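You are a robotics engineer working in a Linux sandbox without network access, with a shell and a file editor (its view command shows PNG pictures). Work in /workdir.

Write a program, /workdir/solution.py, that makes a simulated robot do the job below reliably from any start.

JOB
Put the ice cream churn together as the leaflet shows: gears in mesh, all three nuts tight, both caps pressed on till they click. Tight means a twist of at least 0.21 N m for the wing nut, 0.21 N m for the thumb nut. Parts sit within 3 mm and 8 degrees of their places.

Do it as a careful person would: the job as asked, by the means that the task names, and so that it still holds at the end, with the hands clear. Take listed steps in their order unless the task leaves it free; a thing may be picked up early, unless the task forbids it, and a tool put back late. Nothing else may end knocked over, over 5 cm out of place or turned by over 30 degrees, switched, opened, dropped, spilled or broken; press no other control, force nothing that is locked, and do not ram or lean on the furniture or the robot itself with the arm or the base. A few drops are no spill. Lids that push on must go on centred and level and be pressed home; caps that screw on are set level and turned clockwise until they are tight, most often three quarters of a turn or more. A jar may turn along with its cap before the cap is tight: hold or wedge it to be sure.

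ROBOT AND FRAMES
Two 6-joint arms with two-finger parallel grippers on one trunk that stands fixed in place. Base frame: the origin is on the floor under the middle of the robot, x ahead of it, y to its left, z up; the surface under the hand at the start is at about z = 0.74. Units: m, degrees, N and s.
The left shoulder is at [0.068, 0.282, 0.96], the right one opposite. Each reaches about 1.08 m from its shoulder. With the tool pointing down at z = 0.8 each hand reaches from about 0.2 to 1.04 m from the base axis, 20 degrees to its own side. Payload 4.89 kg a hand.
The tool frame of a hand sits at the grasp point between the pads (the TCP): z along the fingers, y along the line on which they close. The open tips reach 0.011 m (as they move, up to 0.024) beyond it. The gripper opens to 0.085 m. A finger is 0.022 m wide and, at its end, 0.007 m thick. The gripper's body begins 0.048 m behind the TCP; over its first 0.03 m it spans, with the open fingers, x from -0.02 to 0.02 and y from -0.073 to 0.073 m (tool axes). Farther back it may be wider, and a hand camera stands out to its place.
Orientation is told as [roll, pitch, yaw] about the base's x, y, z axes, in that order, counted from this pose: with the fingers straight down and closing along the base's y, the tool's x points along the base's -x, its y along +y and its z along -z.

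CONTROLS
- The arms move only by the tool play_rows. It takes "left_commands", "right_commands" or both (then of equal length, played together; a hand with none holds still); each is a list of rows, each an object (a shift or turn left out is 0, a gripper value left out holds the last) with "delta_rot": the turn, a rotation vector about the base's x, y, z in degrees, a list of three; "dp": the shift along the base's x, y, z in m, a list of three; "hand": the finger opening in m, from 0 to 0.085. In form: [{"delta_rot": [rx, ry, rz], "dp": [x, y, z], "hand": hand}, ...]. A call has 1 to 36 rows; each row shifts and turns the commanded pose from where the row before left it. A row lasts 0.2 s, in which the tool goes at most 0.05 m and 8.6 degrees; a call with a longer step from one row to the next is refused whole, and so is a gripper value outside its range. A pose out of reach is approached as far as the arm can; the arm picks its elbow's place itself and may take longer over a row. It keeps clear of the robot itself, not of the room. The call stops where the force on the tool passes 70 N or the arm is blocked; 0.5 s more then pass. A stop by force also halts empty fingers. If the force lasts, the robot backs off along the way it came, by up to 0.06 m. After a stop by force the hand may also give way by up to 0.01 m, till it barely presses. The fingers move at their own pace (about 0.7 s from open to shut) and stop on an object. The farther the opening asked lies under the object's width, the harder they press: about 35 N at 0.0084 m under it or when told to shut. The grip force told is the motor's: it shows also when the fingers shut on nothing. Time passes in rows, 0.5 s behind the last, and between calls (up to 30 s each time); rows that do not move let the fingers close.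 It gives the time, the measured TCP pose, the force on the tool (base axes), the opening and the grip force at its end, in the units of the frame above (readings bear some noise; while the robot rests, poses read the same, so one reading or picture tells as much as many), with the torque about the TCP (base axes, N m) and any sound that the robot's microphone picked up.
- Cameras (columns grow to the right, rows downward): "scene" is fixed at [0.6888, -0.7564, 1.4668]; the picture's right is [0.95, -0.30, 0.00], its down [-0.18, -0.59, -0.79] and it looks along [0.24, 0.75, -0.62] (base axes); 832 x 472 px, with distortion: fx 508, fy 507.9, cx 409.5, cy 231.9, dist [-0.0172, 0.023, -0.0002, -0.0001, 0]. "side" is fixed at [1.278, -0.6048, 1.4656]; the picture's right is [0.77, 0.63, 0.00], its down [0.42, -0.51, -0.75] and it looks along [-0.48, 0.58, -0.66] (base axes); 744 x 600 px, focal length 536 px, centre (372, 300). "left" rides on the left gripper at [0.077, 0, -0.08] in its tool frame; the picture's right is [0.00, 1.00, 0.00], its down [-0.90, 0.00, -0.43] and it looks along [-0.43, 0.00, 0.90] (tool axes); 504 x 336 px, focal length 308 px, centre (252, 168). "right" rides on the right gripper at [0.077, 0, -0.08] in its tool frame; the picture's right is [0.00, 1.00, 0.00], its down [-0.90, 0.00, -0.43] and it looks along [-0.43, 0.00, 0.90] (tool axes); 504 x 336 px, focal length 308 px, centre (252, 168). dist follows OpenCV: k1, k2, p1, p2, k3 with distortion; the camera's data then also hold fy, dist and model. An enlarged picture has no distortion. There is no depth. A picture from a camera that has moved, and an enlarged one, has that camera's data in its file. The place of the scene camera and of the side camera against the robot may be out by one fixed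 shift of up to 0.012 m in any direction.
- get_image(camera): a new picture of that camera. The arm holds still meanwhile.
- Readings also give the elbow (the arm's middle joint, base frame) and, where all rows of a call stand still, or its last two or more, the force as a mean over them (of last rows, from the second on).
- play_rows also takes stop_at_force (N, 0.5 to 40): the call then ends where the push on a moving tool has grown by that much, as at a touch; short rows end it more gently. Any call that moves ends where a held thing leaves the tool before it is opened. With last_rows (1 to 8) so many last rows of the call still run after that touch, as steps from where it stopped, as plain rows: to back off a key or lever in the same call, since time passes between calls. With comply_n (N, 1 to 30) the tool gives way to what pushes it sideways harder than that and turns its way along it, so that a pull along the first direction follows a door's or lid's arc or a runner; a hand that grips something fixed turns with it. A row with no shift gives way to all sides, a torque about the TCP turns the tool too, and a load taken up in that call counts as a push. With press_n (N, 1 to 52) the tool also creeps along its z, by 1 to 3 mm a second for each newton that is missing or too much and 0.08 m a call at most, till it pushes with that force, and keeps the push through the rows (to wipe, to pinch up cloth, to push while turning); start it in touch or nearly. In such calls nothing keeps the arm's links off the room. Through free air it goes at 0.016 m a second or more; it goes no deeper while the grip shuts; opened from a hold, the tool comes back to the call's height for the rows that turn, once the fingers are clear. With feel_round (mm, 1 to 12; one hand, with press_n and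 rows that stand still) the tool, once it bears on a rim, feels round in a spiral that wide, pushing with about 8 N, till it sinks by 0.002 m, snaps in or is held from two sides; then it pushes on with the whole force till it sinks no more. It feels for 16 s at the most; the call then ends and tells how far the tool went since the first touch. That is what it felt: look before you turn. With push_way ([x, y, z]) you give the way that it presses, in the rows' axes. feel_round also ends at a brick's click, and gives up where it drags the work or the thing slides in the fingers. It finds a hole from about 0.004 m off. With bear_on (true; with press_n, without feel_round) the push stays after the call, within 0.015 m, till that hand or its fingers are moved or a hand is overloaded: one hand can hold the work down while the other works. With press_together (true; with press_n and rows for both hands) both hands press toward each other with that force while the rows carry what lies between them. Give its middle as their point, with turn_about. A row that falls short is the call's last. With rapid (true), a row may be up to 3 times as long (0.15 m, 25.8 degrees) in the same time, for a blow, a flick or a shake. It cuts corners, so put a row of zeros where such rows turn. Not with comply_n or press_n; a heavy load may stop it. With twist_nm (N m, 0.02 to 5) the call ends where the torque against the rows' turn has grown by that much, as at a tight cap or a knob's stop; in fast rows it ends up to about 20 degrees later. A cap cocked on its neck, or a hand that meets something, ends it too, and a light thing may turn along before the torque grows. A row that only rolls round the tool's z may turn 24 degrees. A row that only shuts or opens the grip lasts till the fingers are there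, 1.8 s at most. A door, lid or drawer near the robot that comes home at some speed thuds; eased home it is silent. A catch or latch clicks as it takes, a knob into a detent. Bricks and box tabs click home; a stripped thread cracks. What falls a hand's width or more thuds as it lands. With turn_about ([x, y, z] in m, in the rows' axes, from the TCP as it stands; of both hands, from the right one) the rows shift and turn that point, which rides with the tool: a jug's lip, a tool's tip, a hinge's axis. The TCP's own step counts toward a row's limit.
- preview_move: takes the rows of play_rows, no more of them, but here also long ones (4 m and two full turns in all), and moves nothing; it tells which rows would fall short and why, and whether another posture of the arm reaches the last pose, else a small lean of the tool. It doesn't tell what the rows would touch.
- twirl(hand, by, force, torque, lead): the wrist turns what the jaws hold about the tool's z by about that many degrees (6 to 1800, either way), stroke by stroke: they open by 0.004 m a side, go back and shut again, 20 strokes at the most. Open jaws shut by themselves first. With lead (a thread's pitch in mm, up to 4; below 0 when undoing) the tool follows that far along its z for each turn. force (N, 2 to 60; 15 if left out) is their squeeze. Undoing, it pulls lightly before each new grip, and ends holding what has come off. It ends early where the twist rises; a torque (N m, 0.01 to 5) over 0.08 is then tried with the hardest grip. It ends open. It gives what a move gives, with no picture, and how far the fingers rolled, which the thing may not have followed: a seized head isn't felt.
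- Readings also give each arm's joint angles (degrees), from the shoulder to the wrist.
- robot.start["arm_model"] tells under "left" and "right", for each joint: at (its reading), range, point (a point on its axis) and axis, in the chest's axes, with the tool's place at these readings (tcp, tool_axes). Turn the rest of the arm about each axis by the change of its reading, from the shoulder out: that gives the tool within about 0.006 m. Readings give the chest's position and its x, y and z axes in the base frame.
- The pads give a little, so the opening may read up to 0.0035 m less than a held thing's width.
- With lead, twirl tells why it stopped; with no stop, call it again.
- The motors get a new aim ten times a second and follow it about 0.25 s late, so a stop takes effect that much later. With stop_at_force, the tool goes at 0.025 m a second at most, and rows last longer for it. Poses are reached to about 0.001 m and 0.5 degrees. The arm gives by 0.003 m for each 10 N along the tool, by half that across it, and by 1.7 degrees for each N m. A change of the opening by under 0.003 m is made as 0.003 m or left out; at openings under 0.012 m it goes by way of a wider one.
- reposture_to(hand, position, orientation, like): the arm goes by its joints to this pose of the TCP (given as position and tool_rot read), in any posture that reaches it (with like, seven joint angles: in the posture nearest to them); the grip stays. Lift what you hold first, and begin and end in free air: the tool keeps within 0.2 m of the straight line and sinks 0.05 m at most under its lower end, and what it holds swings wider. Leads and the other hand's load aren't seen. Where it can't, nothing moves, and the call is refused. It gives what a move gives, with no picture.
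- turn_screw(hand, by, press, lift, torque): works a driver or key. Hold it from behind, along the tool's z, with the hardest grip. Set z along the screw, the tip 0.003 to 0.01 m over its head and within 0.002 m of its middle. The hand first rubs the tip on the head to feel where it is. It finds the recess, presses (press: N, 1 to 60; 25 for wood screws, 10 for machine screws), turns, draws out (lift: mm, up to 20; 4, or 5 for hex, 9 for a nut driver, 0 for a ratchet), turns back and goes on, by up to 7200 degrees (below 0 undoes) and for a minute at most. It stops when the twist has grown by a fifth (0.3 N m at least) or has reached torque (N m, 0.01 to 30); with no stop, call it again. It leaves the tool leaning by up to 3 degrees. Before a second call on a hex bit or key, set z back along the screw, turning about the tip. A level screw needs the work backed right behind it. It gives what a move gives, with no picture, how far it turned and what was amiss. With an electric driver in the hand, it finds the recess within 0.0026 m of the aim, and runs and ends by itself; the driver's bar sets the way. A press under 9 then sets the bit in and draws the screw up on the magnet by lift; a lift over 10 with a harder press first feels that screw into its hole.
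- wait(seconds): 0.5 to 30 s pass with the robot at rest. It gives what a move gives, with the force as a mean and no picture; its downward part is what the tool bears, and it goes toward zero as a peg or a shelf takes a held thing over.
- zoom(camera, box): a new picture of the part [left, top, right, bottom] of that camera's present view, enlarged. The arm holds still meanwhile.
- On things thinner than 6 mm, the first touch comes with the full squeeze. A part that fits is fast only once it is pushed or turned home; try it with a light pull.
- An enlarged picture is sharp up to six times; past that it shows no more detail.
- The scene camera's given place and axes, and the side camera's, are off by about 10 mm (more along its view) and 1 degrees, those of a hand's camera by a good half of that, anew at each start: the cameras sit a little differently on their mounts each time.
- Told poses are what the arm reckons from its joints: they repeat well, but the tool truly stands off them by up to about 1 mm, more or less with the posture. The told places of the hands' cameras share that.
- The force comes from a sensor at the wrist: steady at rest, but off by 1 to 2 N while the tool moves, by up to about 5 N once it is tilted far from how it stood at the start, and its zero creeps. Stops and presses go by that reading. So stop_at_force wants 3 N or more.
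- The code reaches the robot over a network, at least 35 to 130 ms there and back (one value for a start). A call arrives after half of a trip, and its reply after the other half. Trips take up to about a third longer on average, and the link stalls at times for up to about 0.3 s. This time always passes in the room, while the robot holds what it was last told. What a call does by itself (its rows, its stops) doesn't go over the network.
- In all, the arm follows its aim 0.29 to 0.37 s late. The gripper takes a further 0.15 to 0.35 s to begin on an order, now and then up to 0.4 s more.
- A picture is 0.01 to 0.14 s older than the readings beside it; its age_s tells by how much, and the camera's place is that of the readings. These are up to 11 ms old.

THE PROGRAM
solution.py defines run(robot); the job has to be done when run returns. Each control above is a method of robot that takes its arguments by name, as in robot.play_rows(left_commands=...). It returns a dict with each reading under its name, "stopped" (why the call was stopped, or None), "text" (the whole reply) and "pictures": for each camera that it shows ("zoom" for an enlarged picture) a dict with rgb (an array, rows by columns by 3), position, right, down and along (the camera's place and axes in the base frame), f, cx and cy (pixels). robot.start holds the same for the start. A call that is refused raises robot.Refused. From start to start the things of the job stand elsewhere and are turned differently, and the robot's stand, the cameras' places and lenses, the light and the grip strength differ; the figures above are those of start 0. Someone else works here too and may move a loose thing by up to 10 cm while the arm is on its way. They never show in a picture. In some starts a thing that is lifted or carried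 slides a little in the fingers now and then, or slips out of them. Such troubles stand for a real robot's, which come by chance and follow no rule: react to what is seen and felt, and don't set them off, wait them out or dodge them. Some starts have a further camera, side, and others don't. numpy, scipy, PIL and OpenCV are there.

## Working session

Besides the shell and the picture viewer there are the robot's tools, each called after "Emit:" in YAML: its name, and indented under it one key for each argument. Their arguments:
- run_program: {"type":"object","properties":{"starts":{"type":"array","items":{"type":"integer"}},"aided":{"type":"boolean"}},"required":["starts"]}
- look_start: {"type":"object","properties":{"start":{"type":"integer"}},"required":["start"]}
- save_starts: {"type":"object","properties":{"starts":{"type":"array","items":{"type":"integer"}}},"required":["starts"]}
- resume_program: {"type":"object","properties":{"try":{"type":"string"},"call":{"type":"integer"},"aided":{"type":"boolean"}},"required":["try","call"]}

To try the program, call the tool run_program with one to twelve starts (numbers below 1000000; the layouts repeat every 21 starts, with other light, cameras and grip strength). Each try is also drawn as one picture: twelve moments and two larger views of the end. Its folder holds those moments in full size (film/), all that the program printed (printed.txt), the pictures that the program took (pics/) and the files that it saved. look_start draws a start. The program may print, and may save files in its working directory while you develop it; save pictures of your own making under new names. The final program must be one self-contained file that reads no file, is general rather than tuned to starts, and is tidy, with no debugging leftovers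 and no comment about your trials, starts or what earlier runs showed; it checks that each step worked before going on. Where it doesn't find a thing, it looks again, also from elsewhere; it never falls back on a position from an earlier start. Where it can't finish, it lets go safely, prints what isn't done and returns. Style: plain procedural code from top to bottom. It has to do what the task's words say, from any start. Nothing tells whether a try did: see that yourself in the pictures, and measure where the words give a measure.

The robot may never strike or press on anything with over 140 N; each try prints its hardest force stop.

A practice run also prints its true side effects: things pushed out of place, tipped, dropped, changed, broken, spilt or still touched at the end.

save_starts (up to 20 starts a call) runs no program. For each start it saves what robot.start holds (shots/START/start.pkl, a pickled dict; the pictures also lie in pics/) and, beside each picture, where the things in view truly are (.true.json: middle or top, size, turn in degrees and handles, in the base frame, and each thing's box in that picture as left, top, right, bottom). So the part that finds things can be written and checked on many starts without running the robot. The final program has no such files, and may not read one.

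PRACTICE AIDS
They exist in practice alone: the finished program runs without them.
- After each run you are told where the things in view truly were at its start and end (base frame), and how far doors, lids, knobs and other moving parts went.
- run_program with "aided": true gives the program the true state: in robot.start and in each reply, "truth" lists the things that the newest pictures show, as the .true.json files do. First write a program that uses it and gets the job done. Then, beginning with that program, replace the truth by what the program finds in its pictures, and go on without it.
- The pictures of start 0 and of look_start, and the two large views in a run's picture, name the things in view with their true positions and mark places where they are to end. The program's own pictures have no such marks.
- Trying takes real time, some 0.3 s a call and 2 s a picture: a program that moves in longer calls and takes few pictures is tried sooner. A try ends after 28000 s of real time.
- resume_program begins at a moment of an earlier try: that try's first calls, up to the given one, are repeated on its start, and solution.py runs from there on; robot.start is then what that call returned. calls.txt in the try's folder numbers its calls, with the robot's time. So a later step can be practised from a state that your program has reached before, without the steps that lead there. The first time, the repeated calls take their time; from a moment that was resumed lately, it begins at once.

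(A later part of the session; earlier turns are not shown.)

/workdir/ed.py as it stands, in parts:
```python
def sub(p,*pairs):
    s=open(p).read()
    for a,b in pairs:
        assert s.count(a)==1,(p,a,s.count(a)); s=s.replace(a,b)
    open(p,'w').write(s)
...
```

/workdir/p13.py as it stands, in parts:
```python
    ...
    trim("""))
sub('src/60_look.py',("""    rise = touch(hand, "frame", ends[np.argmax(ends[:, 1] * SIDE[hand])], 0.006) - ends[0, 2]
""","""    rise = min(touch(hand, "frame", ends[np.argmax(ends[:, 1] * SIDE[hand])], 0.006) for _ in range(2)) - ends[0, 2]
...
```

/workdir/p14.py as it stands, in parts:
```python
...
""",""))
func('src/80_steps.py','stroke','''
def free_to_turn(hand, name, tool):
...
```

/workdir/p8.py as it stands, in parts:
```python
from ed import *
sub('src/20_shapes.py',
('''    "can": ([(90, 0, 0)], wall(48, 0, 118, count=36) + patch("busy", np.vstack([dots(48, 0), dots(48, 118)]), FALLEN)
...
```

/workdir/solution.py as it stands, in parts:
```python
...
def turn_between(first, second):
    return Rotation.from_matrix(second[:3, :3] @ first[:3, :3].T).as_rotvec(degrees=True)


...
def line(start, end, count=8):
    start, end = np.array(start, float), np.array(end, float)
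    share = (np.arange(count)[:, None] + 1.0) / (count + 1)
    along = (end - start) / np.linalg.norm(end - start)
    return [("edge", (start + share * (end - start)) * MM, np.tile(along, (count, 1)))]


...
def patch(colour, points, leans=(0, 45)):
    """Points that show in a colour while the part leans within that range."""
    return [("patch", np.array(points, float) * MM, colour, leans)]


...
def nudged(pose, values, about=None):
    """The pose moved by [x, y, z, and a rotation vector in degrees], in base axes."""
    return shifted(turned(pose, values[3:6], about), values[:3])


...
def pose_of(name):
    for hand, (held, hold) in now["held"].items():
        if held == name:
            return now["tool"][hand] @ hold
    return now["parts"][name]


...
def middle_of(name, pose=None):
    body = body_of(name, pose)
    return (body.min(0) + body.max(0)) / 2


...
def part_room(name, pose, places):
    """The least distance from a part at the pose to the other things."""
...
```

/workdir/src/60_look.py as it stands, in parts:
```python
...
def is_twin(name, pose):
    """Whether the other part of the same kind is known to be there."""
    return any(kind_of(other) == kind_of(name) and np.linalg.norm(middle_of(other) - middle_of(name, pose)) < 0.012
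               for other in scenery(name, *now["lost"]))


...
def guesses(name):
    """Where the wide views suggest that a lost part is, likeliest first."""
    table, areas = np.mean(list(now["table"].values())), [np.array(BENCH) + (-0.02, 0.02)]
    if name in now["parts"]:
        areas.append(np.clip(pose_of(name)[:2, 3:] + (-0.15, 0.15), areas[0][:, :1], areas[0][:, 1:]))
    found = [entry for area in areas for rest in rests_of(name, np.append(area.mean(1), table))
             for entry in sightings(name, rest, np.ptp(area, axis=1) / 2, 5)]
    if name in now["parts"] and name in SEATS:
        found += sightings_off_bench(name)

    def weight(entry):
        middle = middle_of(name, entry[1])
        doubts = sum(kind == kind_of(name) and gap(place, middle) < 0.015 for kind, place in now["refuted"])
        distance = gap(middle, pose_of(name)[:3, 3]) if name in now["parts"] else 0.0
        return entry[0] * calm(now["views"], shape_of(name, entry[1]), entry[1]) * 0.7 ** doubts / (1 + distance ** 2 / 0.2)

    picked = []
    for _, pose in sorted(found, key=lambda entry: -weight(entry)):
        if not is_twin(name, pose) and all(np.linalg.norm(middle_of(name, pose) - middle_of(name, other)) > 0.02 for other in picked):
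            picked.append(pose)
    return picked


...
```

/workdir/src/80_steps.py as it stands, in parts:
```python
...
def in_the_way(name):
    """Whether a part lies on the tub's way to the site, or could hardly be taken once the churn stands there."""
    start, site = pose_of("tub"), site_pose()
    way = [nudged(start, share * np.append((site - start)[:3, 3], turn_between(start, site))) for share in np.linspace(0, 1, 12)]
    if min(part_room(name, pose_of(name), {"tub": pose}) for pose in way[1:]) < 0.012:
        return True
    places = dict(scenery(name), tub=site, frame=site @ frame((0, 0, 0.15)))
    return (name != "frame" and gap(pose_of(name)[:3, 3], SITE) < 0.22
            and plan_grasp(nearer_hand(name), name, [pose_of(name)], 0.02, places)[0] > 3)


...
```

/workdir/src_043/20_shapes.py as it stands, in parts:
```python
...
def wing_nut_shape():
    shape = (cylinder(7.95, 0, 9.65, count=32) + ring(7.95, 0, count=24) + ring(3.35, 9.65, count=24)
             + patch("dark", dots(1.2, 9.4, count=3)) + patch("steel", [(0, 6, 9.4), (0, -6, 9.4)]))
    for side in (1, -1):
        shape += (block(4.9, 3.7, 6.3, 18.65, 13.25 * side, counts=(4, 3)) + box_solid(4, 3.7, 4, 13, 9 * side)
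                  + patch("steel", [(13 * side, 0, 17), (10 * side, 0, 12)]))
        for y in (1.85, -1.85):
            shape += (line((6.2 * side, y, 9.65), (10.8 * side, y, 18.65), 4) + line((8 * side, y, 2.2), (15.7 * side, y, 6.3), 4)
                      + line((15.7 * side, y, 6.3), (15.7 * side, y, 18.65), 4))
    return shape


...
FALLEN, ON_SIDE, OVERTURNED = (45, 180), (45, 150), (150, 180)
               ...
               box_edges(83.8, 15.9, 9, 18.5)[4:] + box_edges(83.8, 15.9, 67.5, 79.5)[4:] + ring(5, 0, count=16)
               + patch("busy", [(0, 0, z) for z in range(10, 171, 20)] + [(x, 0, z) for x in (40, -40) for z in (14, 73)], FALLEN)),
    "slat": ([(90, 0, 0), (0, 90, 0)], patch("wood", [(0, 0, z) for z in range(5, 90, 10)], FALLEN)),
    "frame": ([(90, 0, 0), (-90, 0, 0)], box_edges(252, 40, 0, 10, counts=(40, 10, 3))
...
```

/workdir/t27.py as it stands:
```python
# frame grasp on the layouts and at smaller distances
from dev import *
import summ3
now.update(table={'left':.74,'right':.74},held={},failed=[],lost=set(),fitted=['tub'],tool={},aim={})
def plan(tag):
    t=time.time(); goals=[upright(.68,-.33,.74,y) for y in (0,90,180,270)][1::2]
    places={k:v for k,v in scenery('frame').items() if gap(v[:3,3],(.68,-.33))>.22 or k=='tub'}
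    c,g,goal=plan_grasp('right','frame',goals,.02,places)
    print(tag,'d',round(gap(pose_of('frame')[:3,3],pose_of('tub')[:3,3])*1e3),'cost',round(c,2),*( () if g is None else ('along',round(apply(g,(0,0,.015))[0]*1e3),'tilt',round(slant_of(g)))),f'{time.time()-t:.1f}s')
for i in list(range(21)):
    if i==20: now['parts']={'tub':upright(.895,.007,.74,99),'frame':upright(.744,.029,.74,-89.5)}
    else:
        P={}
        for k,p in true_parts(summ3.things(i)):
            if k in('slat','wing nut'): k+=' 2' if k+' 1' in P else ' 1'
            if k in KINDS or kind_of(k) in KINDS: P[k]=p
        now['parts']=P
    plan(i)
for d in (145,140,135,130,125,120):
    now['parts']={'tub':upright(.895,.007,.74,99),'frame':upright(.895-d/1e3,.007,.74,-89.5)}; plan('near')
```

```bash
cd /workdir && cat > p16.py <<'E'
from ed import *
sub('src/20_shapes.py',("""4) + line((8 * side, y, 2.2), (15.7 * side, y, 6.3), 4)
""","""4)
                      + line((8 * side, y, 2.2), (15.7 * side, y, 6.3), 4)
"""),("""               + patch("busy", [(0, 0, z) for z in range(10, 171, 20)] + [(x, 0, z) for x in (40, -40) for z in (14, 73)], FALLEN)),
""","""               + patch("busy", [(0, 0, z) for z in range(10, 171, 20)], FALLEN)
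               + patch("busy", [(x, 0, z) for x in (40, -40) for z in (14, 73)], FALLEN)),
"""))
sub('src/60_look.py',("""        if not is_twin(name, pose) and all(np.linalg.norm(middle_of(name, pose) - middle_of(name, other)) > 0.02 for other in picked):
""","""        apart = all(np.linalg.norm(middle_of(name, pose) - middle_of(name, other)) > 0.02 for other in picked)
        if apart and not is_twin(name, pose):
"""))
sub('src/80_steps.py',("""    way = [nudged(start, share * np.append((site - start)[:3, 3], turn_between(start, site))) for share in np.linspace(0, 1, 12)]
    if min(part_room(name, pose_of(name), {"tub": pose}) for pose in way[1:]) < 0.012:
""","""    change = np.append((site - start)[:3, 3], turn_between(start, site))
    way = [nudged(start, share * change) for share in np.linspace(0, 1, 12)[1:]]
    if min(part_room(name, pose_of(name), {"tub": pose}) for pose in way) < 0.012:
"""))
E
python3 p16.py; : > e.py; ./mk.sh e.py && python3 t27.py | head -3; cp -r src src_044; df -h /workdir | tail -1
```

```text
0 d 179 cost 0.26 along 0 tilt 0 0.3s
1 d 209 cost 0.22 along 0 tilt 0 0.3s
2 d 172 cost 1.38 along 20 tilt 0 2.1s
/dev/vda        252G  9.7G   72G  12% /
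```

Emit:
run_program:
  starts: [29,30,31,32,33,34,35,36,41]

```text
start 29: the program ran to its end; ended at 1619 s after 981 calls; force stops 0; side effects: none; picture: runs/044_start29/film.png
truly, at the start (base frame, m): churn tub middle [0.915, 0.022, 0.826], turned -81.0 degrees; cream can middle [0.925, 0.237, 0.799], turned -99.0 degrees; dasher middle [0.932, 0.392, 0.84], turned -81.0 degrees; scraper slat middle [0.868, 0.408, 0.793], turned -81.0 degrees; scraper slat middle [0.876, 0.358, 0.793], turned -81.0 degrees; can lid middle [0.767, 0.25, 0.752], turned -89.0 degrees; gear frame middle [0.694, -0.034, 0.761], turned -86.0 degrees; large gear middle [0.947, -0.196, 0.749], turned -87.0 degrees; small gear middle [0.971, -0.277, 0.768], turned -64.0 degrees; crank arm middle [0.852, -0.23, 0.768], turned -108.0 degrees; crank grip middle [0.962, -0.372, 0.758], turned -109.0 degrees; wing nut middle [0.758, 0.363, 0.75], turned -110.0 degrees; wing nut middle [0.716, 0.356, 0.75], turned -110.0 degrees; shaft cap middle [0.725, -0.201, 0.747], turned -93.0 degrees; thumb nut middle [0.767, -0.178, 0.748], turned -82.0 degrees; grip cap middle [0.829, -0.31, 0.747], turned -122.0 degrees
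truly, at the end (base frame, m): churn tub middle [0.72, 0.01, 0.826], turned -91.0 degrees; cream can middle [0.72, 0.011, 0.811], turned -132.0 degrees; dasher middle [0.72, 0.011, 0.842], turned -92.0 degrees; scraper slat middle [0.721, 0.043, 0.815], turned 88.0 degrees; scraper slat middle [0.72, -0.021, 0.815], turned -92.0 degrees; can lid middle [0.721, 0.011, 0.876], turned -105.0 degrees; gear frame middle [0.72, 0.011, 0.911], turned -91.0 degrees; large gear middle [0.72, 0.011, 0.909], turned -90.0 degrees; small gear middle [0.718, -0.04, 0.929], turned -84.0 degrees; crank arm middle [0.688, -0.046, 0.964], turned -170.0 degrees; crank grip middle [0.653, -0.053, 0.963], turned -84.0 degrees; wing nut middle [0.722, 0.12, 0.909], turned 149.0 degrees; wing nut middle [0.718, -0.1, 0.909], turned 134.0 degrees; shaft cap middle [0.72, 0.011, 0.925], turned -94.0 degrees; thumb nut middle [0.718, -0.04, 0.954], turned -80.0 degrees; grip cap middle [0.652, -0.052, 0.988], turned -97.0 degrees
The wing nut 1 is tight at 0.29 N m.
The wing nut 2 is tight at 0.29 N m.
The shaft cap has clicked home.
The thumb nut is tight at 0.35 N m.
The grip cap has clicked home.
The churn is put together.

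start 30: the program ran to its end; ended at 1210 s after 632 calls; force stops 0; side effects: none; picture: runs/044_start30/film.png
truly, at the start (base frame, m): churn tub middle [0.907, 0.016, 0.826], turned -83.0 degrees; cream can middle [0.946, 0.22, 0.799], turned -97.0 degrees; dasher middle [1.003, 0.36, 0.84], turned -100.0 degrees; scraper slat middle [0.948, 0.395, 0.793], turned -100.0 degrees; scraper slat middle [0.939, 0.346, 0.793], turned -100.0 degrees; can lid middle [0.796, 0.237, 0.752], turned -113.0 degrees; gear frame middle [0.721, -0.041, 0.761], turned -87.0 degrees; large gear middle [0.951, -0.219, 0.749], turned -77.0 degrees; small gear middle [0.963, -0.321, 0.768], turned -115.0 degrees; crank arm middle [0.876, -0.19, 0.768], turned -81.0 degrees; crank grip middle [0.763, -0.35, 0.758], turned -83.0 degrees; wing nut middle [0.68, 0.208, 0.75], turned -82.0 degrees; wing nut middle [0.724, 0.397, 0.75], turned -60.0 degrees; shaft cap middle [0.883, -0.265, 0.747], turned -57.0 degrees; thumb nut middle [0.811, -0.209, 0.748], turned -83.0 degrees; grip cap middle [0.804, -0.296, 0.747], turned -93.0 degrees
truly, at the end (base frame, m): churn tub middle [0.719, 0.009, 0.826], turned -90.0 degrees; cream can middle [0.719, 0.011, 0.811], turned -128.0 degrees; dasher middle [1.097, 0.351, 0.759], turned -101.0 degrees; scraper slat middle [0.948, 0.395, 0.793], turned -100.0 degrees; scraper slat middle [0.939, 0.346, 0.793], turned -100.0 degrees; can lid middle [0.796, 0.237, 0.752], turned -113.0 degrees; gear frame middle [0.662, -0.325, 0.761], turned 90.0 degrees; large gear middle [0.951, -0.219, 0.749], turned -77.0 degrees; small gear middle [0.963, -0.321, 0.768], turned -115.0 degrees; crank arm middle [0.876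, -0.19, 0.768], turned -81.0 degrees; crank grip middle [0.763, -0.35, 0.758], turned -83.0 degrees; wing nut middle [0.68, 0.208, 0.75], turned -82.0 degrees; wing nut middle [0.724, 0.397, 0.75], turned -60.0 degrees; shaft cap middle [0.883, -0.265, 0.747], turned -57.0 degrees; thumb nut middle [0.811, -0.209, 0.748], turned -83.0 degrees; grip cap middle [0.804, -0.296, 0.747], turned -93.0 degrees
Trouble: the dasher does not go in
Trouble: the dasher is not where it was
Trouble: there is no room to take the dasher
Trouble: there is no room to take the dasher
Trouble: there is no room to take the dasher
Trouble: there is no room to take the dasher
Trouble: there is no room to take the dasher
Trouble: there is no room to take the dasher
Not done: dasher, slat 1, slat 2, lid, frame, wing nut 1, wing nut 2, large gear, small gear, shaft cap, crank

start 31: the program ran to its end; ended at 1743 s after 963 calls; force stops 0; side effects: none; picture: runs/044_start31/film.png
truly, at the start (base frame, m): churn tub middle [0.922, 0.008, 0.826], turned -86.0 degrees; cream can middle [0.935, 0.239, 0.799], turned -96.0 degrees; dasher middle [0.943, 0.372, 0.84], turned -97.0 degrees; scraper slat middle [0.887, 0.404, 0.793], turned -97.0 degrees; scraper slat middle [0.881, 0.354, 0.793], turned -97.0 degrees; can lid middle [0.764, 0.225, 0.752], turned -105.0 degrees; gear frame middle [0.713, -0.069, 0.761], turned -102.0 degrees; large gear middle [0.94, -0.179, 0.749], turned -83.0 degrees; small gear middle [0.958, -0.274, 0.768], turned -102.0 degrees; crank arm middle [0.844, -0.187, 0.768], turned -94.0 degrees; crank grip middle [0.898, -0.291, 0.758], turned -87.0 degrees; wing nut middle [0.755, 0.373, 0.75], turned -115.0 degrees; wing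 nut middle [0.705, 0.338, 0.75], turned -98.0 degrees; shaft cap middle [0.724, -0.241, 0.747], turned -108.0 degrees; thumb nut middle [0.79, -0.17, 0.748], turned -90.0 degrees; grip cap middle [0.835, -0.37, 0.747], turned -106.0 degrees
truly, at the end (base frame, m): churn tub middle [0.72, 0.011, 0.826], turned -90.0 degrees; cream can middle [0.721, 0.011, 0.811], turned -111.0 degrees; dasher middle [0.722, 0.011, 0.842], turned -91.0 degrees; scraper slat middle [0.722, 0.043, 0.815], turned 89.0 degrees; scraper slat middle [0.721, -0.021, 0.815], turned 89.0 degrees; can lid middle [0.721, 0.011, 0.876], turned -120.0 degrees; gear frame middle [0.721, 0.012, 0.911], turned -90.0 degrees; large gear middle [0.721, 0.011, 0.909], turned -89.0 degrees; small gear middle [0.72, -0.039, 0.929], turned -83.0 degrees; crank arm middle [0.689, -0.045, 0.964], turned -170.0 degrees; crank grip middle [0.655, -0.051, 0.963], turned -62.0 degrees; wing nut middle [0.72, 0.121, 0.909], turned 153.0 degrees; wing nut middle [0.72, -0.099, 0.909], turned 135.0 degrees; shaft cap middle [0.722, 0.011, 0.925], turned -106.0 degrees; thumb nut middle [0.72, -0.039, 0.954], turned -101.0 degrees; grip cap middle [0.654, -0.051, 0.988], turned -81.0 degrees
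Trouble: the frame is not where it was
The wing nut 1 is tight at 0.29 N m.
The wing nut 2 is tight at 0.30 N m.
The shaft cap has clicked home.
The thumb nut is tight at 0.34 N m.
The grip cap has clicked home.
The churn is put together.

start 32: the program ran to its end; ended at 1661 s after 952 calls; force stops 0; side effects: none; picture: runs/044_start32/film.png
truly, at the start (base frame, m): churn tub middle [0.885, 0.01, 0.826], turned -88.0 degrees; cream can middle [0.923, 0.22, 0.799], turned -104.0 degrees; dasher middle [0.931, 0.4, 0.84], turned -98.0 degrees; scraper slat middle [0.875, 0.433, 0.793], turned -98.0 degrees; scraper slat middle [0.868, 0.383, 0.793], turned -98.0 degrees; can lid middle [0.724, 0.236, 0.752], turned -105.0 degrees; gear frame middle [0.695, 0.024, 0.761], turned -114.0 degrees; large gear middle [0.948, -0.187, 0.749], turned -64.0 degrees; small gear middle [0.984, -0.296, 0.768], turned -56.0 degrees; crank arm middle [0.846, -0.23, 0.768], turned -88.0 degrees; crank grip middle [0.895, -0.313, 0.758], turned -113.0 degrees; wing nut middle [0.825, 0.309, 0.75], turned -83.0 degrees; wing nut middle [0.767, 0.403, 0.75], turned -59.0 degrees; shaft cap middle [0.787, -0.278, 0.747], turned -120.0 degrees; thumb nut middle [0.74, -0.178, 0.748], turned -111.0 degrees; grip cap middle [0.689, -0.325, 0.747], turned -117.0 degrees
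truly, at the end (base frame, m): churn tub middle [0.719, 0.009, 0.826], turned -90.0 degrees; cream can middle [0.719, 0.009, 0.811], turned -136.0 degrees; dasher middle [0.72, 0.009, 0.842], turned -91.0 degrees; scraper slat middle [0.72, 0.041, 0.815], turned 89.0 degrees; scraper slat middle [0.719, -0.023, 0.815], turned 89.0 degrees; can lid middle [0.72, 0.009, 0.876], turned -121.0 degrees; gear frame middle [0.719, 0.01, 0.911], turned -90.0 degrees; large gear middle [0.72, 0.01, 0.909], turned -91.0 degrees; small gear middle [0.718, -0.041, 0.929], turned 8.0 degrees; crank arm middle [0.687, -0.047, 0.964], turned -169.0 degrees; crank grip middle [0.653, -0.054, 0.963], turned -87.0 degrees; wing nut middle [0.72, 0.119, 0.909], turned -29.0 degrees; wing nut middle [0.718, -0.101, 0.909], turned -47.0 degrees; shaft cap middle [0.72, 0.009, 0.925], turned -160.0 degrees; thumb nut middle [0.717, -0.041, 0.954], turned -74.0 degrees; grip cap middle [0.652, -0.054, 0.988], turned -76.0 degrees
The wing nut 1 is tight at 0.28 N m.
The wing nut 2 is tight at 0.31 N m.
Trouble: the hand missed the shaft cap
The shaft cap has clicked home.
The thumb nut is tight at 0.30 N m.
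The grip cap has clicked home.
The churn is put together.

start 33: the program ran to its end; ended at 1631 s after 894 calls; force stops 0; side effects: none; picture: runs/044_start33/film.png
truly, at the start (base frame, m): churn tub middle [0.877, 0.004, 0.826], turned -86.0 degrees; cream can middle [0.98, 0.207, 0.799], turned -100.0 degrees; dasher middle [0.989, 0.403, 0.84], turned -65.0 degrees; scraper slat middle [0.924, 0.4, 0.793], turned -65.0 degrees; scraper slat middle [0.945, 0.355, 0.793], turned -65.0 degrees; can lid middle [0.809, 0.254, 0.752], turned -89.0 degrees; gear frame middle [0.699, -0.046, 0.761], turned -86.0 degrees; large gear middle [0.945, -0.19, 0.749], turned -91.0 degrees; small gear middle [0.949, -0.269, 0.768], turned -105.0 degrees; crank arm middle [0.864, -0.24, 0.768], turned -109.0 degrees; crank grip middle [0.948, -0.327, 0.758], turned -78.0 degrees; wing nut middle [0.72, 0.349, 0.75], turned -62.0 degrees; wing nut middle [0.808, 0.444, 0.75], turned -56.0 degrees; shaft cap middle [0.708, -0.203, 0.747], turned -61.0 degrees; thumb nut middle [0.776, -0.201, 0.748], turned -67.0 degrees; grip cap middle [0.688, -0.317, 0.747], turned -99.0 degrees
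truly, at the end (base frame, m): churn tub middle [0.72, 0.01, 0.826], turned -91.0 degrees; cream can middle [0.721, 0.01, 0.811], turned 170.0 degrees; dasher middle [0.721, 0.011, 0.842], turned -91.0 degrees; scraper slat middle [0.722, 0.043, 0.815], turned -91.0 degrees; scraper slat middle [0.721, -0.021, 0.815], turned -91.0 degrees; can lid middle [0.722, 0.01, 0.876], turned -105.0 degrees; gear frame middle [0.721, 0.011, 0.911], turned -91.0 degrees; large gear middle [0.721, 0.011, 0.909], turned -91.0 degrees; small gear middle [0.72, -0.04, 0.929], turned -83.0 degrees; crank arm middle [0.689, -0.046, 0.964], turned -170.0 degrees; crank grip middle [0.654, -0.052, 0.963], turned -53.0 degrees; wing nut middle [0.719, -0.1, 0.909], turned -46.0 degrees; wing nut middle [0.722, 0.12, 0.909], turned -28.0 degrees; shaft cap middle [0.721, 0.011, 0.925], turned -62.0 degrees; thumb nut middle [0.719, -0.04, 0.954], turned -62.0 degrees; grip cap middle [0.653, -0.052, 0.988], turned -59.0 degrees
The wing nut 1 is tight at 0.29 N m.
The wing nut 2 is tight at 0.31 N m.
The shaft cap has clicked home.
The thumb nut is tight at 0.33 N m.
The grip cap has clicked home.
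The churn is put together.

start 34: the program ran to its end; ended at 1612 s after 905 calls; force stops 0; side effects: none; picture: runs/044_start34/film.png
truly, at the start (base frame, m): churn tub middle [0.881, -0.003, 0.826], turned -91.0 degrees; cream can middle [0.973, 0.222, 0.799], turned -100.0 degrees; dasher middle [0.929, 0.402, 0.84], turned -85.0 degrees; scraper slat middle [0.867, 0.422, 0.793], turned -85.0 degrees; scraper slat middle [0.872, 0.372, 0.793], turned -85.0 degrees; can lid middle [0.823, 0.241, 0.752], turned -112.0 degrees; gear frame middle [0.7, 0.0, 0.761], turned -92.0 degrees; large gear middle [0.939, -0.205, 0.749], turned -78.0 degrees; small gear middle [0.961, -0.32, 0.768], turned -82.0 degrees; crank arm middle [0.851, -0.236, 0.768], turned -88.0 degrees; crank grip middle [0.798, -0.265, 0.758], turned -87.0 degrees; wing nut middle [0.729, 0.222, 0.75], turned -99.0 degrees; wing nut middle [0.708, 0.365, 0.75], turned -91.0 degrees; shaft cap middle [0.731, -0.239, 0.747], turned -115.0 degrees; thumb nut middle [0.754, -0.175, 0.748], turned -107.0 degrees; grip cap middle [0.875, -0.307, 0.747], turned -91.0 degrees
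truly, at the end (base frame, m): churn tub middle [0.721, 0.014, 0.826], turned -90.0 degrees; cream can middle [0.722, 0.016, 0.811], turned -175.0 degrees; dasher middle [0.722, 0.016, 0.842], turned -89.0 degrees; scraper slat middle [0.721, 0.048, 0.815], turned 91.0 degrees; scraper slat middle [0.723, -0.016, 0.815], turned -89.0 degrees; can lid middle [0.722, 0.016, 0.876], turned -126.0 degrees; gear frame middle [0.721, 0.015, 0.911], turned -89.0 degrees; large gear middle [0.722, 0.016, 0.909], turned -88.0 degrees; small gear middle [0.721, -0.036, 0.929], turned -82.0 degrees; crank arm middle [0.691, -0.042, 0.964], turned -168.0 degrees; crank grip middle [0.656, -0.049, 0.963], turned -60.0 degrees; wing nut middle [0.722, -0.096, 0.909], turned -50.0 degrees; wing nut middle [0.72, 0.124, 0.909], turned 150.0 degrees; shaft cap middle [0.722, 0.016, 0.925], turned -115.0 degrees; thumb nut middle [0.721, -0.036, 0.954], turned -77.0 degrees; grip cap middle [0.656, -0.05, 0.988], turned -77.0 degrees
The wing nut 1 is tight at 0.34 N m.
The wing nut 2 is tight at 0.33 N m.
The shaft cap has clicked home.
The thumb nut is tight at 0.30 N m.
Trouble: the grip cap is not where it was
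The grip cap has clicked home.
The churn is put together.

start 35: the program ran to its end; ended at 1681 s after 935 calls; force stops 0; side effects: none; picture: runs/044_start35/film.png
truly, at the start (base frame, m): churn tub middle [0.878, 0.024, 0.826], turned -86.0 degrees; cream can middle [0.919, 0.227, 0.799], turned -85.0 degrees; dasher middle [0.954, 0.421, 0.84], turned -77.0 degrees; scraper slat middle [0.89, 0.432, 0.793], turned -77.0 degrees; scraper slat middle [0.901, 0.383, 0.793], turned -77.0 degrees; can lid middle [0.724, 0.238, 0.752], turned -75.0 degrees; gear frame middle [0.722, -0.067, 0.761], turned -89.0 degrees; large gear middle [1.063, -0.088, 0.749], turned -69.0 degrees; small gear middle [0.932, -0.262, 0.768], turned -73.0 degrees; crank arm middle [0.85, -0.236, 0.768], turned -79.0 degrees; crank grip middle [0.942, -0.335, 0.758], turned -73.0 degrees; wing nut middle [0.815, 0.321, 0.75], turned -87.0 degrees; wing nut middle [0.821, 0.427, 0.75], turned -91.0 degrees; shaft cap middle [0.748, -0.238, 0.747], turned -125.0 degrees; thumb nut middle [0.805, -0.146, 0.748], turned -113.0 degrees; grip cap middle [0.827, -0.33, 0.747], turned -85.0 degrees
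truly, at the end (base frame, m): churn tub middle [0.719, 0.011, 0.826], turned -90.0 degrees; cream can middle [0.719, 0.01, 0.811], turned -115.0 degrees; dasher middle [0.719, 0.01, 0.842], turned -91.0 degrees; scraper slat middle [0.718, -0.022, 0.815], turned -91.0 degrees; can lid middle [0.72, 0.01, 0.876], turned -91.0 degrees; gear frame middle [0.719, 0.01, 0.911], turned -91.0 degrees; large gear middle [0.719, 0.01, 0.909], turned -88.0 degrees; small gear middle [0.718, -0.04, 0.929], turned -83.0 degrees; crank arm middle [0.688, -0.046, 0.964], turned -169.0 degrees; crank grip middle [0.653, -0.052, 0.963], turned -48.0 degrees; wing nut middle [0.719, -0.099, 0.909], turned -48.0 degrees; wing nut middle [0.72, 0.121, 0.909], turned 152.0 degrees; shaft cap middle [0.719, 0.01, 0.925], turned -126.0 degrees; thumb nut middle [0.718, -0.04, 0.954], turned -123.0 degrees; grip cap middle [0.652, -0.053, 0.988], turned -60.0 degrees
Trouble: the wing nut 1 is not where it was
The wing nut 1 is tight at 0.31 N m.
The wing nut 2 is tight at 0.31 N m.
The shaft cap has clicked home.
The thumb nut is tight at 0.34 N m.
The grip cap has clicked home.
The churn is put together.

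start 36: the program ran to its end; ended at 1713 s after 940 calls; force stops 0; side effects: none; picture: runs/044_start36/film.png
truly, at the start (base frame, m): churn tub middle [0.934, 0.026, 0.826], turned -85.0 degrees; cream can middle [1.007, 0.254, 0.799], turned -93.0 degrees; dasher middle [0.942, 0.39, 0.84], turned -109.0 degrees; scraper slat middle [0.893, 0.432, 0.793], turned -109.0 degrees; scraper slat middle [0.877, 0.385, 0.793], turned -109.0 degrees; can lid middle [0.707, 0.222, 0.752], turned -109.0 degrees; gear frame middle [0.7, -0.001, 0.761], turned -83.0 degrees; large gear middle [0.954, -0.221, 0.749], turned -89.0 degrees; small gear middle [0.964, -0.302, 0.768], turned -63.0 degrees; crank arm middle [0.866, -0.248, 0.768], turned -119.0 degrees; crank grip middle [0.826, -0.364, 0.758], turned -84.0 degrees; wing nut middle [0.825, 0.25, 0.75], turned -95.0 degrees; wing nut middle [0.74, 0.42, 0.75], turned -59.0 degrees; shaft cap middle [0.696, -0.191, 0.747], turned -104.0 degrees; thumb nut middle [0.762, -0.177, 0.748], turned -106.0 degrees; grip cap middle [0.715, -0.271, 0.747], turned -110.0 degrees
truly, at the end (base frame, m): churn tub middle [0.72, 0.009, 0.826], turned -90.0 degrees; cream can middle [0.72, 0.008, 0.811], turned -168.0 degrees; dasher middle [0.72, 0.008, 0.842], turned -90.0 degrees; scraper slat middle [0.719, 0.039, 0.815], turned 90.0 degrees; scraper slat middle [0.719, -0.024, 0.815], turned 90.0 degrees; can lid middle [0.72, 0.008, 0.876], turned -125.0 degrees; gear frame middle [0.72, 0.008, 0.911], turned -90.0 degrees; large gear middle [0.72, 0.008, 0.909], turned -89.0 degrees; small gear middle [0.72, -0.043, 0.929], turned -81.0 degrees; crank arm middle [0.689, -0.049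, 0.964], turned -169.0 degrees; crank grip middle [0.655, -0.056, 0.963], turned -57.0 degrees; wing nut middle [0.72, -0.101, 0.909], turned 132.0 degrees; wing nut middle [0.72, 0.119, 0.909], turned -32.0 degrees; shaft cap middle [0.72, 0.008, 0.925], turned -120.0 degrees; thumb nut middle [0.719, -0.043, 0.954], turned -98.0 degrees; grip cap middle [0.654, -0.056, 0.988], turned -112.0 degrees
The wing nut 1 is tight at 0.34 N m.
The wing nut 2 is tight at 0.33 N m.
The shaft cap has clicked home.
The thumb nut is tight at 0.28 N m.
The grip cap has clicked home.
The churn is put together.

start 41: the program ran to its end; ended at 1597 s after 871 calls; force stops 0; side effects: none; picture: runs/044_start41/film.png
truly, at the start (base frame, m): churn tub middle [0.894, 0.008, 0.826], turned -81.0 degrees; cream can middle [0.927, 0.224, 0.799], turned -83.0 degrees; dasher middle [0.962, 0.404, 0.84], turned -65.0 degrees; scraper slat middle [0.897, 0.402, 0.793], turned -65.0 degrees; scraper slat middle [0.918, 0.356, 0.793], turned -65.0 degrees; can lid middle [0.776, 0.227, 0.752], turned -90.0 degrees; gear frame middle [0.743, 0.03, 0.761], turned -89.0 degrees; large gear middle [0.95, -0.18, 0.749], turned -90.0 degrees; small gear middle [0.942, -0.253, 0.768], turned -86.0 degrees; crank arm middle [0.859, -0.201, 0.768], turned -106.0 degrees; crank grip middle [0.917, -0.335, 0.758], turned -125.0 degrees; wing nut middle [0.774, 0.356, 0.75], turned -90.0 degrees; wing nut middle [0.82, 0.382, 0.75], turned -55.0 degrees; shaft cap middle [0.743, -0.277, 0.747], turned -123.0 degrees; thumb nut middle [0.672, -0.053, 0.748], turned -71.0 degrees; grip cap middle [0.76, -0.347, 0.747], turned -64.0 degrees
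truly, at the end (base frame, m): churn tub middle [0.721, 0.011, 0.826], turned -89.0 degrees; cream can middle [0.721, 0.011, 0.811], turned -114.0 degrees; dasher middle [0.721, 0.012, 0.842], turned -89.0 degrees; scraper slat middle [0.721, 0.044, 0.815], turned -90.0 degrees; scraper slat middle [0.721, -0.02, 0.815], turned -89.0 degrees; can lid middle [0.721, 0.011, 0.876], turned -105.0 degrees; gear frame middle [0.721, 0.012, 0.911], turned -89.0 degrees; large gear middle [0.721, 0.012, 0.909], turned -88.0 degrees; small gear middle [0.721, -0.038, 0.929], turned -82.0 degrees; crank arm middle [0.691, -0.045, 0.964], turned -168.0 degrees; crank grip middle [0.656, -0.052, 0.963], turned -98.0 degrees; wing nut middle [0.719, 0.121, 0.909], turned 149.0 degrees; wing nut middle [0.722, -0.099, 0.909], turned -48.0 degrees; shaft cap middle [0.721, 0.012, 0.925], turned -122.0 degrees; thumb nut middle [0.721, -0.038, 0.954], turned -78.0 degrees; grip cap middle [0.655, -0.052, 0.988], turned -37.0 degrees
The wing nut 1 is tight at 0.34 N m.
The wing nut 2 is tight at 0.33 N m.
The shaft cap has clicked home.
The thumb nut is tight at 0.33 N m.
The grip cap has clicked home.
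The churn is put together.
```

```bash
cd /workdir && awk '/CHECK can/{f=1} f' runs/044_start30/log.txt | grep -v "^  spot" | cut -c1-175 | head -90
```

```text
CHECK can call 161 t 309.9 real 793
  #167 settle3 can 0.94 [720.3   9.8 753. ] yaw -29.9 lean [0. 0.] moved [0.3 0.1 0.1] 0.0
  #171 settle2 dasher 0.92 [1003.   359.9  755.7] yaw -100.0 lean [0. 0.] moved [ 0.5  0.4 -0.2] 0.2
  #173 settle1 dasher 0.94 [1002.8  360.1  755.7] yaw -100.0 lean [0. 0.] moved [-0.2  0.2  0. ] 0.0
  #180 slide dasher 0.91 [-0.03 -0.03  0.13] [-0.1   0.01  0.01] op 0.01
  #181 took dasher left tilt 16 roll 15 op 0.01 N 14.1
  #183 slide dasher 0.38 [-0.03  0.16 -0.14] [-0.12  1.13  0.09] op 0.01
  #183 slide dasher 0.49 [2.62 0.12 3.85] [-0.13 -0.25  0.12] op 0.01
  #183 slide dasher 0.47 [1.85 0.15 5.63] [-0.14  0.01  0.15] op 0.01
  #183 slide dasher 0.46 [2.86 0.1  9.39] [-0.15 -0.98  0.15] op 0.01
  #183 slide dasher 0.57 [ 8.75  0.03 16.39] [-0.14 -2.99  0.18] op 0.01
  #183 slide dasher 0.53 [ 9.73 -0.04 16.59] [-0.1  -3.64  0.16] op 0.01
  #183 slide dasher 0.52 [ 8.53  0.05 16.07] [-0.16 -2.78  0.19] op 0.01
  #183 slide dasher 0.51 [ 8.43  0.06 15.58] [-0.17 -2.63  0.19] op 0.01
  #183 slide dasher 0.54 [10.35 -0.05 16.15] [-0.1  -3.98  0.08] op 0.01
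  SLID dasher [ -0.3   2.3 -17.9] yaw -0.2 lean [3.  0.1]
  #187 play_ {'stop_at_force': 4} l 350.5 [0.7219, 0.0093, 1.0228] [0.5, -13.0, 0.4] F [0.0, 0.6, -0.3] T [-0.09, 0.04, -0.01] op 0.01 44.1 the force
  #191 play_ {'stop_at_force': 4} l 354.6 [0.7216, 0.0099, 1.0224] [-0.1, -12.9, 0.6] F [0.5, 0.9, 0.3] T [-0.16, 0.1, -0.04] op 0.01 44.8 the force
  #193 play_ {'stop_at_force': 4} l 356.9 [0.7222, 0.0091, 1.0226] [-0.1, -12.8, 0.6] F [0.1, 0.5, 0.9] T [-0.16, 0.02, -0.03] op 0.01 44.5 the force
  #197 play_ {'stop_at_force': 4} l 361.1 [0.7224, 0.0105, 1.0221] [0.4, -13.0, 0.5] F [0.6, 0.1, 1.1] T [-0.12, 0.15, -0.01] op 0.01 45.2 the force
  #200 play_ {'stop_at_force': 4} l 364.3 [0.7211, 0.0091, 1.0225] [0.0, -12.8, 0.6] F [-0.1, -0.1, 1.2] T [-0.08, 0.04, -0.01] op 0.01 44.4 the force
  #204 play_ {'stop_at_force': 4} l 368.4 [0.7232, 0.0088, 1.0221] [0.4, -13.0, -0.1] F [0.5, 1.4, 0.1] T [-0.2, 0.06, -0.04] op 0.01 44.7 the force
  #208 play_ {'stop_at_force': 4} l 372.5 [0.7215, 0.0113, 1.0222] [0.4, -13.0, 0.5] F [-0.1, -0.1, 1.0] T [-0.08, 0.02, -0.01] op 0.01 44.8 the force
  #212 play_ {'stop_at_force': 4} l 376.7 [0.7221, 0.0096, 1.0221] [0.0, -12.8, 0.6] F [-0.4, 0.2, 1.7] T [-0.14, -0.03, -0.02] op 0.01 44.8 the force
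  #214 play_ {'stop_at_force': 4} l 378.9 [0.7231, 0.0101, 1.0224] [0.0, -12.8, 0.6] F [0.6, 0.7, 0.7] T [-0.19, 0.13, -0.03] op 0.01 44.8 the force
  #218 play_ {'stop_at_force': 4} l 383.1 [0.7204, 0.0108, 1.0223] [0.0, -12.8, 0.6] F [0.3, 0.2, 0.9] T [-0.14, 0.09, -0.03] op 0.01 44.9 the force
  #221 play_ {'stop_at_force': 4} l 386.3 [0.7227, 0.0084, 1.0222] [0.0, -12.9, 0.6] F [0.0, 0.2, 1.1] T [-0.09, 0.06, -0.02] op 0.01 44.7 the force
  #225 play_ {'stop_at_force': 4} l 390.4 [0.7217, 0.0121, 1.0224] [-0.2, -13.2, 0.2] F [-0.3, 0.4, 1.1] T [-0.19, -0.05, -0.04] op 0.01 45.6 the force
  #228 play_ {'stop_at_force': 4} l 393.8 [0.7212, 0.009, 1.0223] [0.0, -12.8, 0.6] F [0.4, 0.6, 1.4] T [-0.17, 0.14, -0.03] op 0.01 44.3 the force
  #232 play_ {'stop_at_force': 4} l 397.9 [0.7236, 0.0097, 1.0218] [0.5, -13.0, 0.5] F [0.5, 0.6, 1.1] T [-0.18, 0.1, -0.04] op 0.01 44.7 the force
  #236 play_ {'stop_at_force': 4} l 402.0 [0.7209, 0.011, 1.0222] [0.4, -13.0, 0.5] F [0.7, 0.8, 1.0] T [-0.18, 0.12, -0.03] op 0.01 45.2 the force
  #240 play_ {'stop_at_force': 4} l 406.2 [0.7212, 0.0078, 1.0219] [0.4, -13.0, 0.5] F [0.1, 0.6, 0.6] T [-0.14, 0.03, -0.03] op 0.01 44.7 the force
  #242 play_ {'stop_at_force': 4} l 408.5 [0.7236, 0.011, 1.0221] [0.4, -12.9, 0.5] F [0.6, 0.1, 0.9] T [-0.09, 0.14, 0.0] op 0.01 44.7 the force
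  #246 play_ {'stop_at_force': 4} l 412.6 [0.7199, 0.0094, 1.0221] [0.4, -13.0, 0.5] F [0.7, 0.4, 1.7] T [-0.17, 0.08, -0.04] op 0.01 44.9 the force
  #248 play_ {'stop_at_force': 4} l 414.9 [0.723, 0.008, 1.0219] [0.4, -13.0, 0.5] F [0.1, 0.2, 1.2] T [-0.14, 0.06, -0.02] op 0.01 44.8 the force
  #252 play_ {'stop_at_force': 4} l 419.0 [0.7211, 0.0125, 1.0226] [-0.3, -13.2, 0.2] F [0.0, 0.1, 1.5] T [-0.08, 0.06, -0.02] op 0.01 45.0 the force
  pecked dasher [ -1.3  -0.  109.4] yaw -0.3 lean [ 0.3 -0.5] calls 69
  #254 slide dasher 0.49 [-0.26  0.14  1.04] [-0.05  0.37 -0.06] op 0.01
  #254 slide dasher 0.52 [-1.2   0.21  3.96] [-0.08  0.46  0.03] op 0.01
  #254 slide dasher 0.42 [1.85 0.01 4.76] [-0.07 -1.01 -0.08] op 0.01
  #254 slide dasher 0.38 [ 2.82 -0.23  8.86] [-0.17 -0.41 -0.02] op 0.01
  #254 slide dasher 0.53 [-7.1  -0.31 12.69] [-0.13  2.9   0.08] op 0.01
  #254 slide dasher 0.44 [-2.78 -0.43 14.69] [-0.06 22.47 -0.  ] op 0.01
  #254 slide dasher 0.45 [-3.75 -0.45 15.75] [-0.05 23.43  0.02] op 0.01
  #254 slide dasher 0.49 [-8.85 -0.34 14.91] [-0.12  3.92  0.06] op 0.01
  #254 slide dasher 0.54 [-3.23  0.14  6.54] [-0.01  1.41 -0.  ] op 0.01
  SLID dasher [ 0.   1.2 -5.4] yaw 0.0 lean [-1.4 -0.1]
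  #257 play_ {'stop_at_force': 4} l 425.9 [0.7176, 0.0099, 1.0219] [0.3, -14.5, 0.5] F [0.4, 0.5, 0.3] T [-0.15, 0.11, -0.02] op 0.01 45.2 the force
  #259 play_ {'stop_at_force': 4} l 428.2 [0.7162, 0.009, 1.0219] [0.2, -14.5, 0.5] F [0.7, 0.6, 1.2] T [-0.16, 0.12, -0.04] op 0.01 44.6 the force
  #263 play_ {'stop_at_force': 4} l 432.4 [0.7174, 0.0098, 1.0219] [0.5, -14.0, 0.0] F [0.3, 1.4, -0.5] T [-0.19, 0.05, -0.05] op 0.01 44.8 the force
  #267 play_ {'stop_at_force': 4} l 436.6 [0.7154, 0.0102, 1.0218] [0.2, -14.5, 0.5] F [0.1, 0.7, 1.7] T [-0.23, 0.07, -0.06] op 0.01 44.9 the force
  #271 play_ {'stop_at_force': 4} l 440.7 [0.7173, 0.0086, 1.0217] [0.2, -14.4, 0.5] F [0.2, -0.1, 1.7] T [-0.07, 0.06, -0.03] op 0.01 45.1 the force
  #275 play_ {'stop_at_force': 4} l 444.9 [0.7172, 0.0101, 1.0219] [0.2, -14.4, 0.0] F [0.1, 0.8, 2.0] T [-0.23, 0.08, -0.04] op 0.01 45.0 the force
  #279 play_ {'stop_at_force': 4} l 449.0 [0.7155, 0.0096, 1.0219] [0.2, -14.4, 0.5] F [1.1, 0.0, 1.3] T [-0.07, 0.18, -0.02] op 0.01 44.5 the force
  #283 play_ {'stop_at_force': 4} l 453.2 [0.7176, 0.0088, 1.022] [0.2, -14.4, 0.5] F [0.8, 0.5, 1.4] T [-0.16, 0.2, -0.03] op 0.01 44.9 the force
  #287 play_ {'stop_at_force': 4} l 457.6 [0.7169, 0.0104, 1.0219] [0.3, -13.9, 0.0] F [0.8, -0.2, 1.2] T [-0.08, 0.1, -0.02] op 0.01 44.7 the force
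  #290 play_ {'stop_at_force': 4} l 460.8 [0.7162, 0.0086, 1.0218] [0.2, -14.3, 0.5] F [-0.1, 0.6, 0.8] T [-0.18, 0.05, -0.04] op 0.01 44.2 the force
  #294 play_ {'stop_at_force': 4} l 465.0 [0.7187, 0.0098, 1.0215] [0.6, -14.6, -0.1] F [0.8, 0.2, 1.5] T [-0.03, 0.13, -0.02] op 0.01 44.6 the force
  #298 play_ {'stop_at_force': 4} l 469.1 [0.7158, 0.01, 1.0219] [0.1, -14.3, 0.5] F [0.4, 0.7, 1.3] T [-0.21, 0.11, -0.04] op 0.01 45.0 the force
  #302 play_ {'stop_at_force': 4} l 473.3 [0.7175, 0.0078, 1.0213] [0.6, -14.5, 0.4] F [0.4, 0.1, 1.0] T [-0.09, 0.09, -0.03] op 0.01 44.8 the force
  #305 play_ {'stop_at_force': 4} l 476.4 [0.7179, 0.011, 1.0221] [0.1, -14.3, 0.5] F [0.4, 0.2, 1.0] T [-0.14, 0.06, -0.04] op 0.01 44.5 the force
  #307 play_ {'stop_at_force': 4} l 478.8 [0.715, 0.009, 1.0218] [0.1, -14.3, 0.5] F [0.3, 0.6, 2.0] T [-0.21, 0.09, -0.05] op 0.01 44.4 the force
  #309 play_ {'stop_at_force': 4} l 481.1 [0.7187, 0.0091, 1.0217] [0.1, -14.3, 0.5] F [0.4, -0.1, 0.9] T [-0.07, 0.12, -0.01] op 0.01 44.3 the force
  #311 play_ {'stop_at_force': 4} l 483.3 [0.7164, 0.0112, 1.0221] [0.1, -14.3, 0.5] F [1.3, 0.2, 1.7] T [-0.13, 0.16, -0.04] op 0.01 45.2 the force
  #313 play_ {'stop_at_force': 4} l 485.7 [0.716, 0.008, 1.0217] [0.1, -14.3, 0.5] F [0.1, 0.4, 1.1] T [-0.15, 0.06, -0.02] op 0.01 45.1 the force
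  #315 play_ {'stop_at_force': 4} l 488.0 [0.7187, 0.0103, 1.022] [0.1, -14.3, 0.5] F [-0.5, -0.8, 0.7] T [0.01, -0.02, 0.0] op 0.01 44.4 the force
  #319 play_ {'stop_at_force': 4} l 492.1 [0.7148, 0.0109, 1.0218] [0.3, -13.9, 0.0] F [-0.1, 0.4, 1.1] T [-0.15, 0.03, -0.03] op 0.01 44.6 the force
  pecked dasher [ -1.3  -3.2 103.3] yaw -0.3 lean [-0.4 -0. ] calls 65
Trouble: the dasher does not go in
  #322 slide dasher 0.41 [ 0.34  0.58 -0.44] [-0.14 -0.03 -0.23] op 0.01
  #322 slide dasher 0.42 [-0.09  0.44  2.66] [-0.09 -0.22 -0.21] op 0.01
  #322 slide dasher 0.39 [1.96 0.34 5.68] [-0.13 -0.63  0.09] op 0.01
  #322 slide dasher 0.37 [ 2.88 -0.14  9.08] [-0.11 -1.22  0.09] op 0.01
  #322 slide dasher 0.42 [-3.7   0.53  5.64] [ 0.01  1.68 -0.23] op 0.01
  #322 slide dasher 0.45 [-6.29  0.56  8.36] [ 0.07  3.04 -0.16] op 0.01
  #322 slide dasher 0.41 [-7.75  0.52  9.75] [ 0.08  3.86 -0.09] op 0.01
  #322 slide dasher 0.39 [-6.61 -0.32 11.7 ] [-0.03 23.97  0.02] op 0.01
  #322 slide dasher 0.40 [-1.16  0.5   2.45] [ 0.07  0.44 -0.31] op 0.01
  #323 play_ {'stop_at_force': 4} l 500.3 [0.9993, 0.3611, 0.9272] [0.8, -14.1, -10.1] F [1.2, 1.2, 0.7] T [-0.17, 0.1, -0.05] op 0.01 45.0 the force
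  #357 settle3 can 0.94 [719.4  10.2 752.8] yaw -29.8 lean [0. 0.] moved [-0.4  0.5 -0.4] 0.0
  #361 settle2 dasher 0.22 [1010.9  370.7  765.8] yaw -98.7 lean [0. 0.] moved [8.5 8.6 0.1] 1.6
Trouble: the dasher is not where it was
  guesses dasher [(1094, 390, 749, 90), (1107, 362, 749, 90), (1024, 362, 749, 90), (1019, 371, 783, 90), (1040, 372, 773, 90)] 317s
  #398 lie dasher 0.74 [1097.  359.  762.] lean 101 from [1094.  390.  749.] 90 11s
  #404 settle3 stand 0.90 [973.5 365.  741.1] yaw -100.0 lean [0. 0.] moved [ 0.1 -0.1  0.3] 0.1
Trouble: there is no room to take the dasher
  guesses dasher [(1095, 390, 749, 90), (1027, 360, 749, 90), (1110, 357, 749, 90), (1074, 373, 749, 90), (1048, 383, 783, 90)] 264s
  #442 lie dasher 0.72 [1097.  359.  762.] lean 101 from [1095.  390.  749.] 90 10s
  #448 settle3 stand 0.91 [973.5 365.1 741.1] yaw -100.0 lean [0. 0.] moved [-0.7  0.1  0.3] 0.1
Trouble: there is no room to take the dasher
```

```bash
cd /workdir && cat see.py; grep -v "^  spot" runs/044_start30/log.txt | head -28 | cut -c1-175
```

```text
# see.py run [tagprefix] [cols] [scale] [index slice]
from dev import *
run=sorted(glob.glob(f'runs/{sys.argv[1]}') or glob.glob(f'runs/{sys.argv[1]}*'))[-1]; D=load(run+'/views.pkl'); pre=tuple(sys.argv[2].split(',')) if len(sys.argv)>2 else ('',)
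D=[d for d in D if d['tag'].startswith(pre)]
if len(sys.argv)>5: D=eval('D['+sys.argv[5]+']') if ':' in sys.argv[5] else [D[int(i)] for i in sys.argv[5].split(',')]
ims=[]; sc=float(sys.argv[4]) if len(sys.argv)>4 else 1
for d in D:
    it=[(shape_of(d['name'],d['pose']),d['pose'])] if 'pose' in d else []
    if it: d['screens']=[(shape_of(n,p),p) for n,p in d['parts'].items() if n!=d['name']]
    im=draw(d,it,sc); cv2.putText(im,f"{d['call']} {d['tag']}",(3,12),0,.45,(0,255,255)); ims.append(im)
sheet(ims,int(sys.argv[3]) if len(sys.argv)>3 else 3)
  mount left 8 [-2.4  1.   7.5] yaw 0.5 lean [-0.   0.2] 740.34
  #50 settle4 frame 0.78 [721.2 -42.2 741. ] yaw -87.5 lean [0. 0.] moved [-0.  -0.5  0.7] -0.1
  mount left 12 [-3.1  0.2  7.4] yaw 0.6 lean [-0.2  0.3] 740.45
  #55 play_ {'stop_at_force': 4} l 84.6 [0.7177, 0.0427, 0.7746] [0.2, 0.2, -117.6] F [0.5, -0.2, 1.1] T [0.03, 0.07, 0.01] op 0.0 35.4 the force
  #58 play_ {'stop_at_force': 4} l 88.0 [0.7171, 0.0426, 0.7745] [0.2, 0.2, -117.6] F [0.7, 0.4, 1.5] T [-0.04, 0.1, 0.02] op 0.0 35.2 the force
  calib left [-3.1  0.4  7. ] yaw 0.6 lean [-0.2  0.3] table 740.85 seen 740.45
  mount right 8 [ -5.8   2.3 -12.3] yaw 0.5 lean [-0.6  0.1] 741.3
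  #83 settle4 frame 0.83 [721.  -41.8 741.8] yaw -87.4 lean [0. 0.] moved [ 0.1 -0.5  0.5] 0.0
  mount right 12 [ -5.1   1.5 -12.3] yaw 0.6 lean [-0.8 -0. ] 741.29
  #87 play_ {'stop_at_force': 4} r 145.1 [0.7246, -0.1268, 0.7745] [0.0, 0.0, 151.9] F [0.0, 0.2, 0.9] T [-0.05, -0.01, 0.02] op 0.0 36.0 the force
  #90 play_ {'stop_at_force': 4} r 148.5 [0.7249, -0.1267, 0.7746] [0.0, 0.0, 151.9] F [0.3, 0.3, 0.6] T [-0.05, 0.04, -0.02] op 0.0 36.1 the force
  calib right [ -5.1   1.3 -11.9] yaw 0.6 lean [-0.8 -0. ] table 740.85 seen 741.29
CHECK found call 90 t 148.5 real 630
  #94 settle2 frame 0.89 [721.1 -41.6 741.1] yaw -87.5 lean [0. 0.] moved [0.4 0.2 0.2] 0.0
  #96 settle1 frame 0.89 [720.8 -41.5 741.1] yaw -87.5 lean [0. 0.] moved [-0.3  0.1  0. ] 0.0
  #103 slide frame 0.86 [-0.52  0.06  0.25] [ 0.03 -0.58  0.01] op 0.04
  #104 took frame right tilt 0 roll -73 op 0.04 N 44.7
  #106 play_ {'stop_at_force': 4} r 208.2 [0.661, -0.3245, 0.7656] [0.1, 0.0, -90.2] F [0.0, 0.5, -1.7] T [0.01, 0.01, 0.01] op 0.04 44.7 the force
  #113 settle2 tub 0.84 [907.1  15.6 740.7] yaw -82.8 lean [0. 0.] moved [ 0.  -0.1 -0.2] -0.1
  #116 settle1 tub 0.89 [907.4  15.6 740.7] yaw -82.8 lean [0. 0.] moved [ 0.3 -0.   0. ] 0.0
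  #129 settle2 tub 0.83 [719.3   9.1 740.6] yaw -90.0 lean [0. 0.] moved [-0.2 -0.2  0.4] -0.0
  #135 settle3 tub 0.84 [719.3   9.1 740.5] yaw -90.0 lean [0. 0.] moved [ 0.   0.1 -0. ] 0.0
  #139 settle2 can 0.91 [946.5 219.9 740.7] yaw 0.0 lean [0. 0.] moved [-0.3  0.1 -0.2] 0.0
  #141 settle1 can 0.91 [946.3 220.1 740.7] yaw 0.0 lean [0. 0.] moved [-0.2  0.2  0. ] 0.0
  #148 slide can 0.84 [-0.09  0.1  -0.15] [-0.  -0.2 -0. ] op 0.0044
  #149 took can left tilt 0 roll -1 op 0.0044 N 42.6
  #151 slide can 0.85 [ 0.06  0.12 -0.08] [-0.08 -0.11  0.  ] op 0.0044
  #153 play_ {'stop_at_force': 4} l 297.4 [0.7416, 0.0492, 0.8736] [0.4, -0.3, -29.6] F [0.7, 0.2, -0.1] T [-0.05, 0.11, 0.01] op 0.0044 42.3 the force
```

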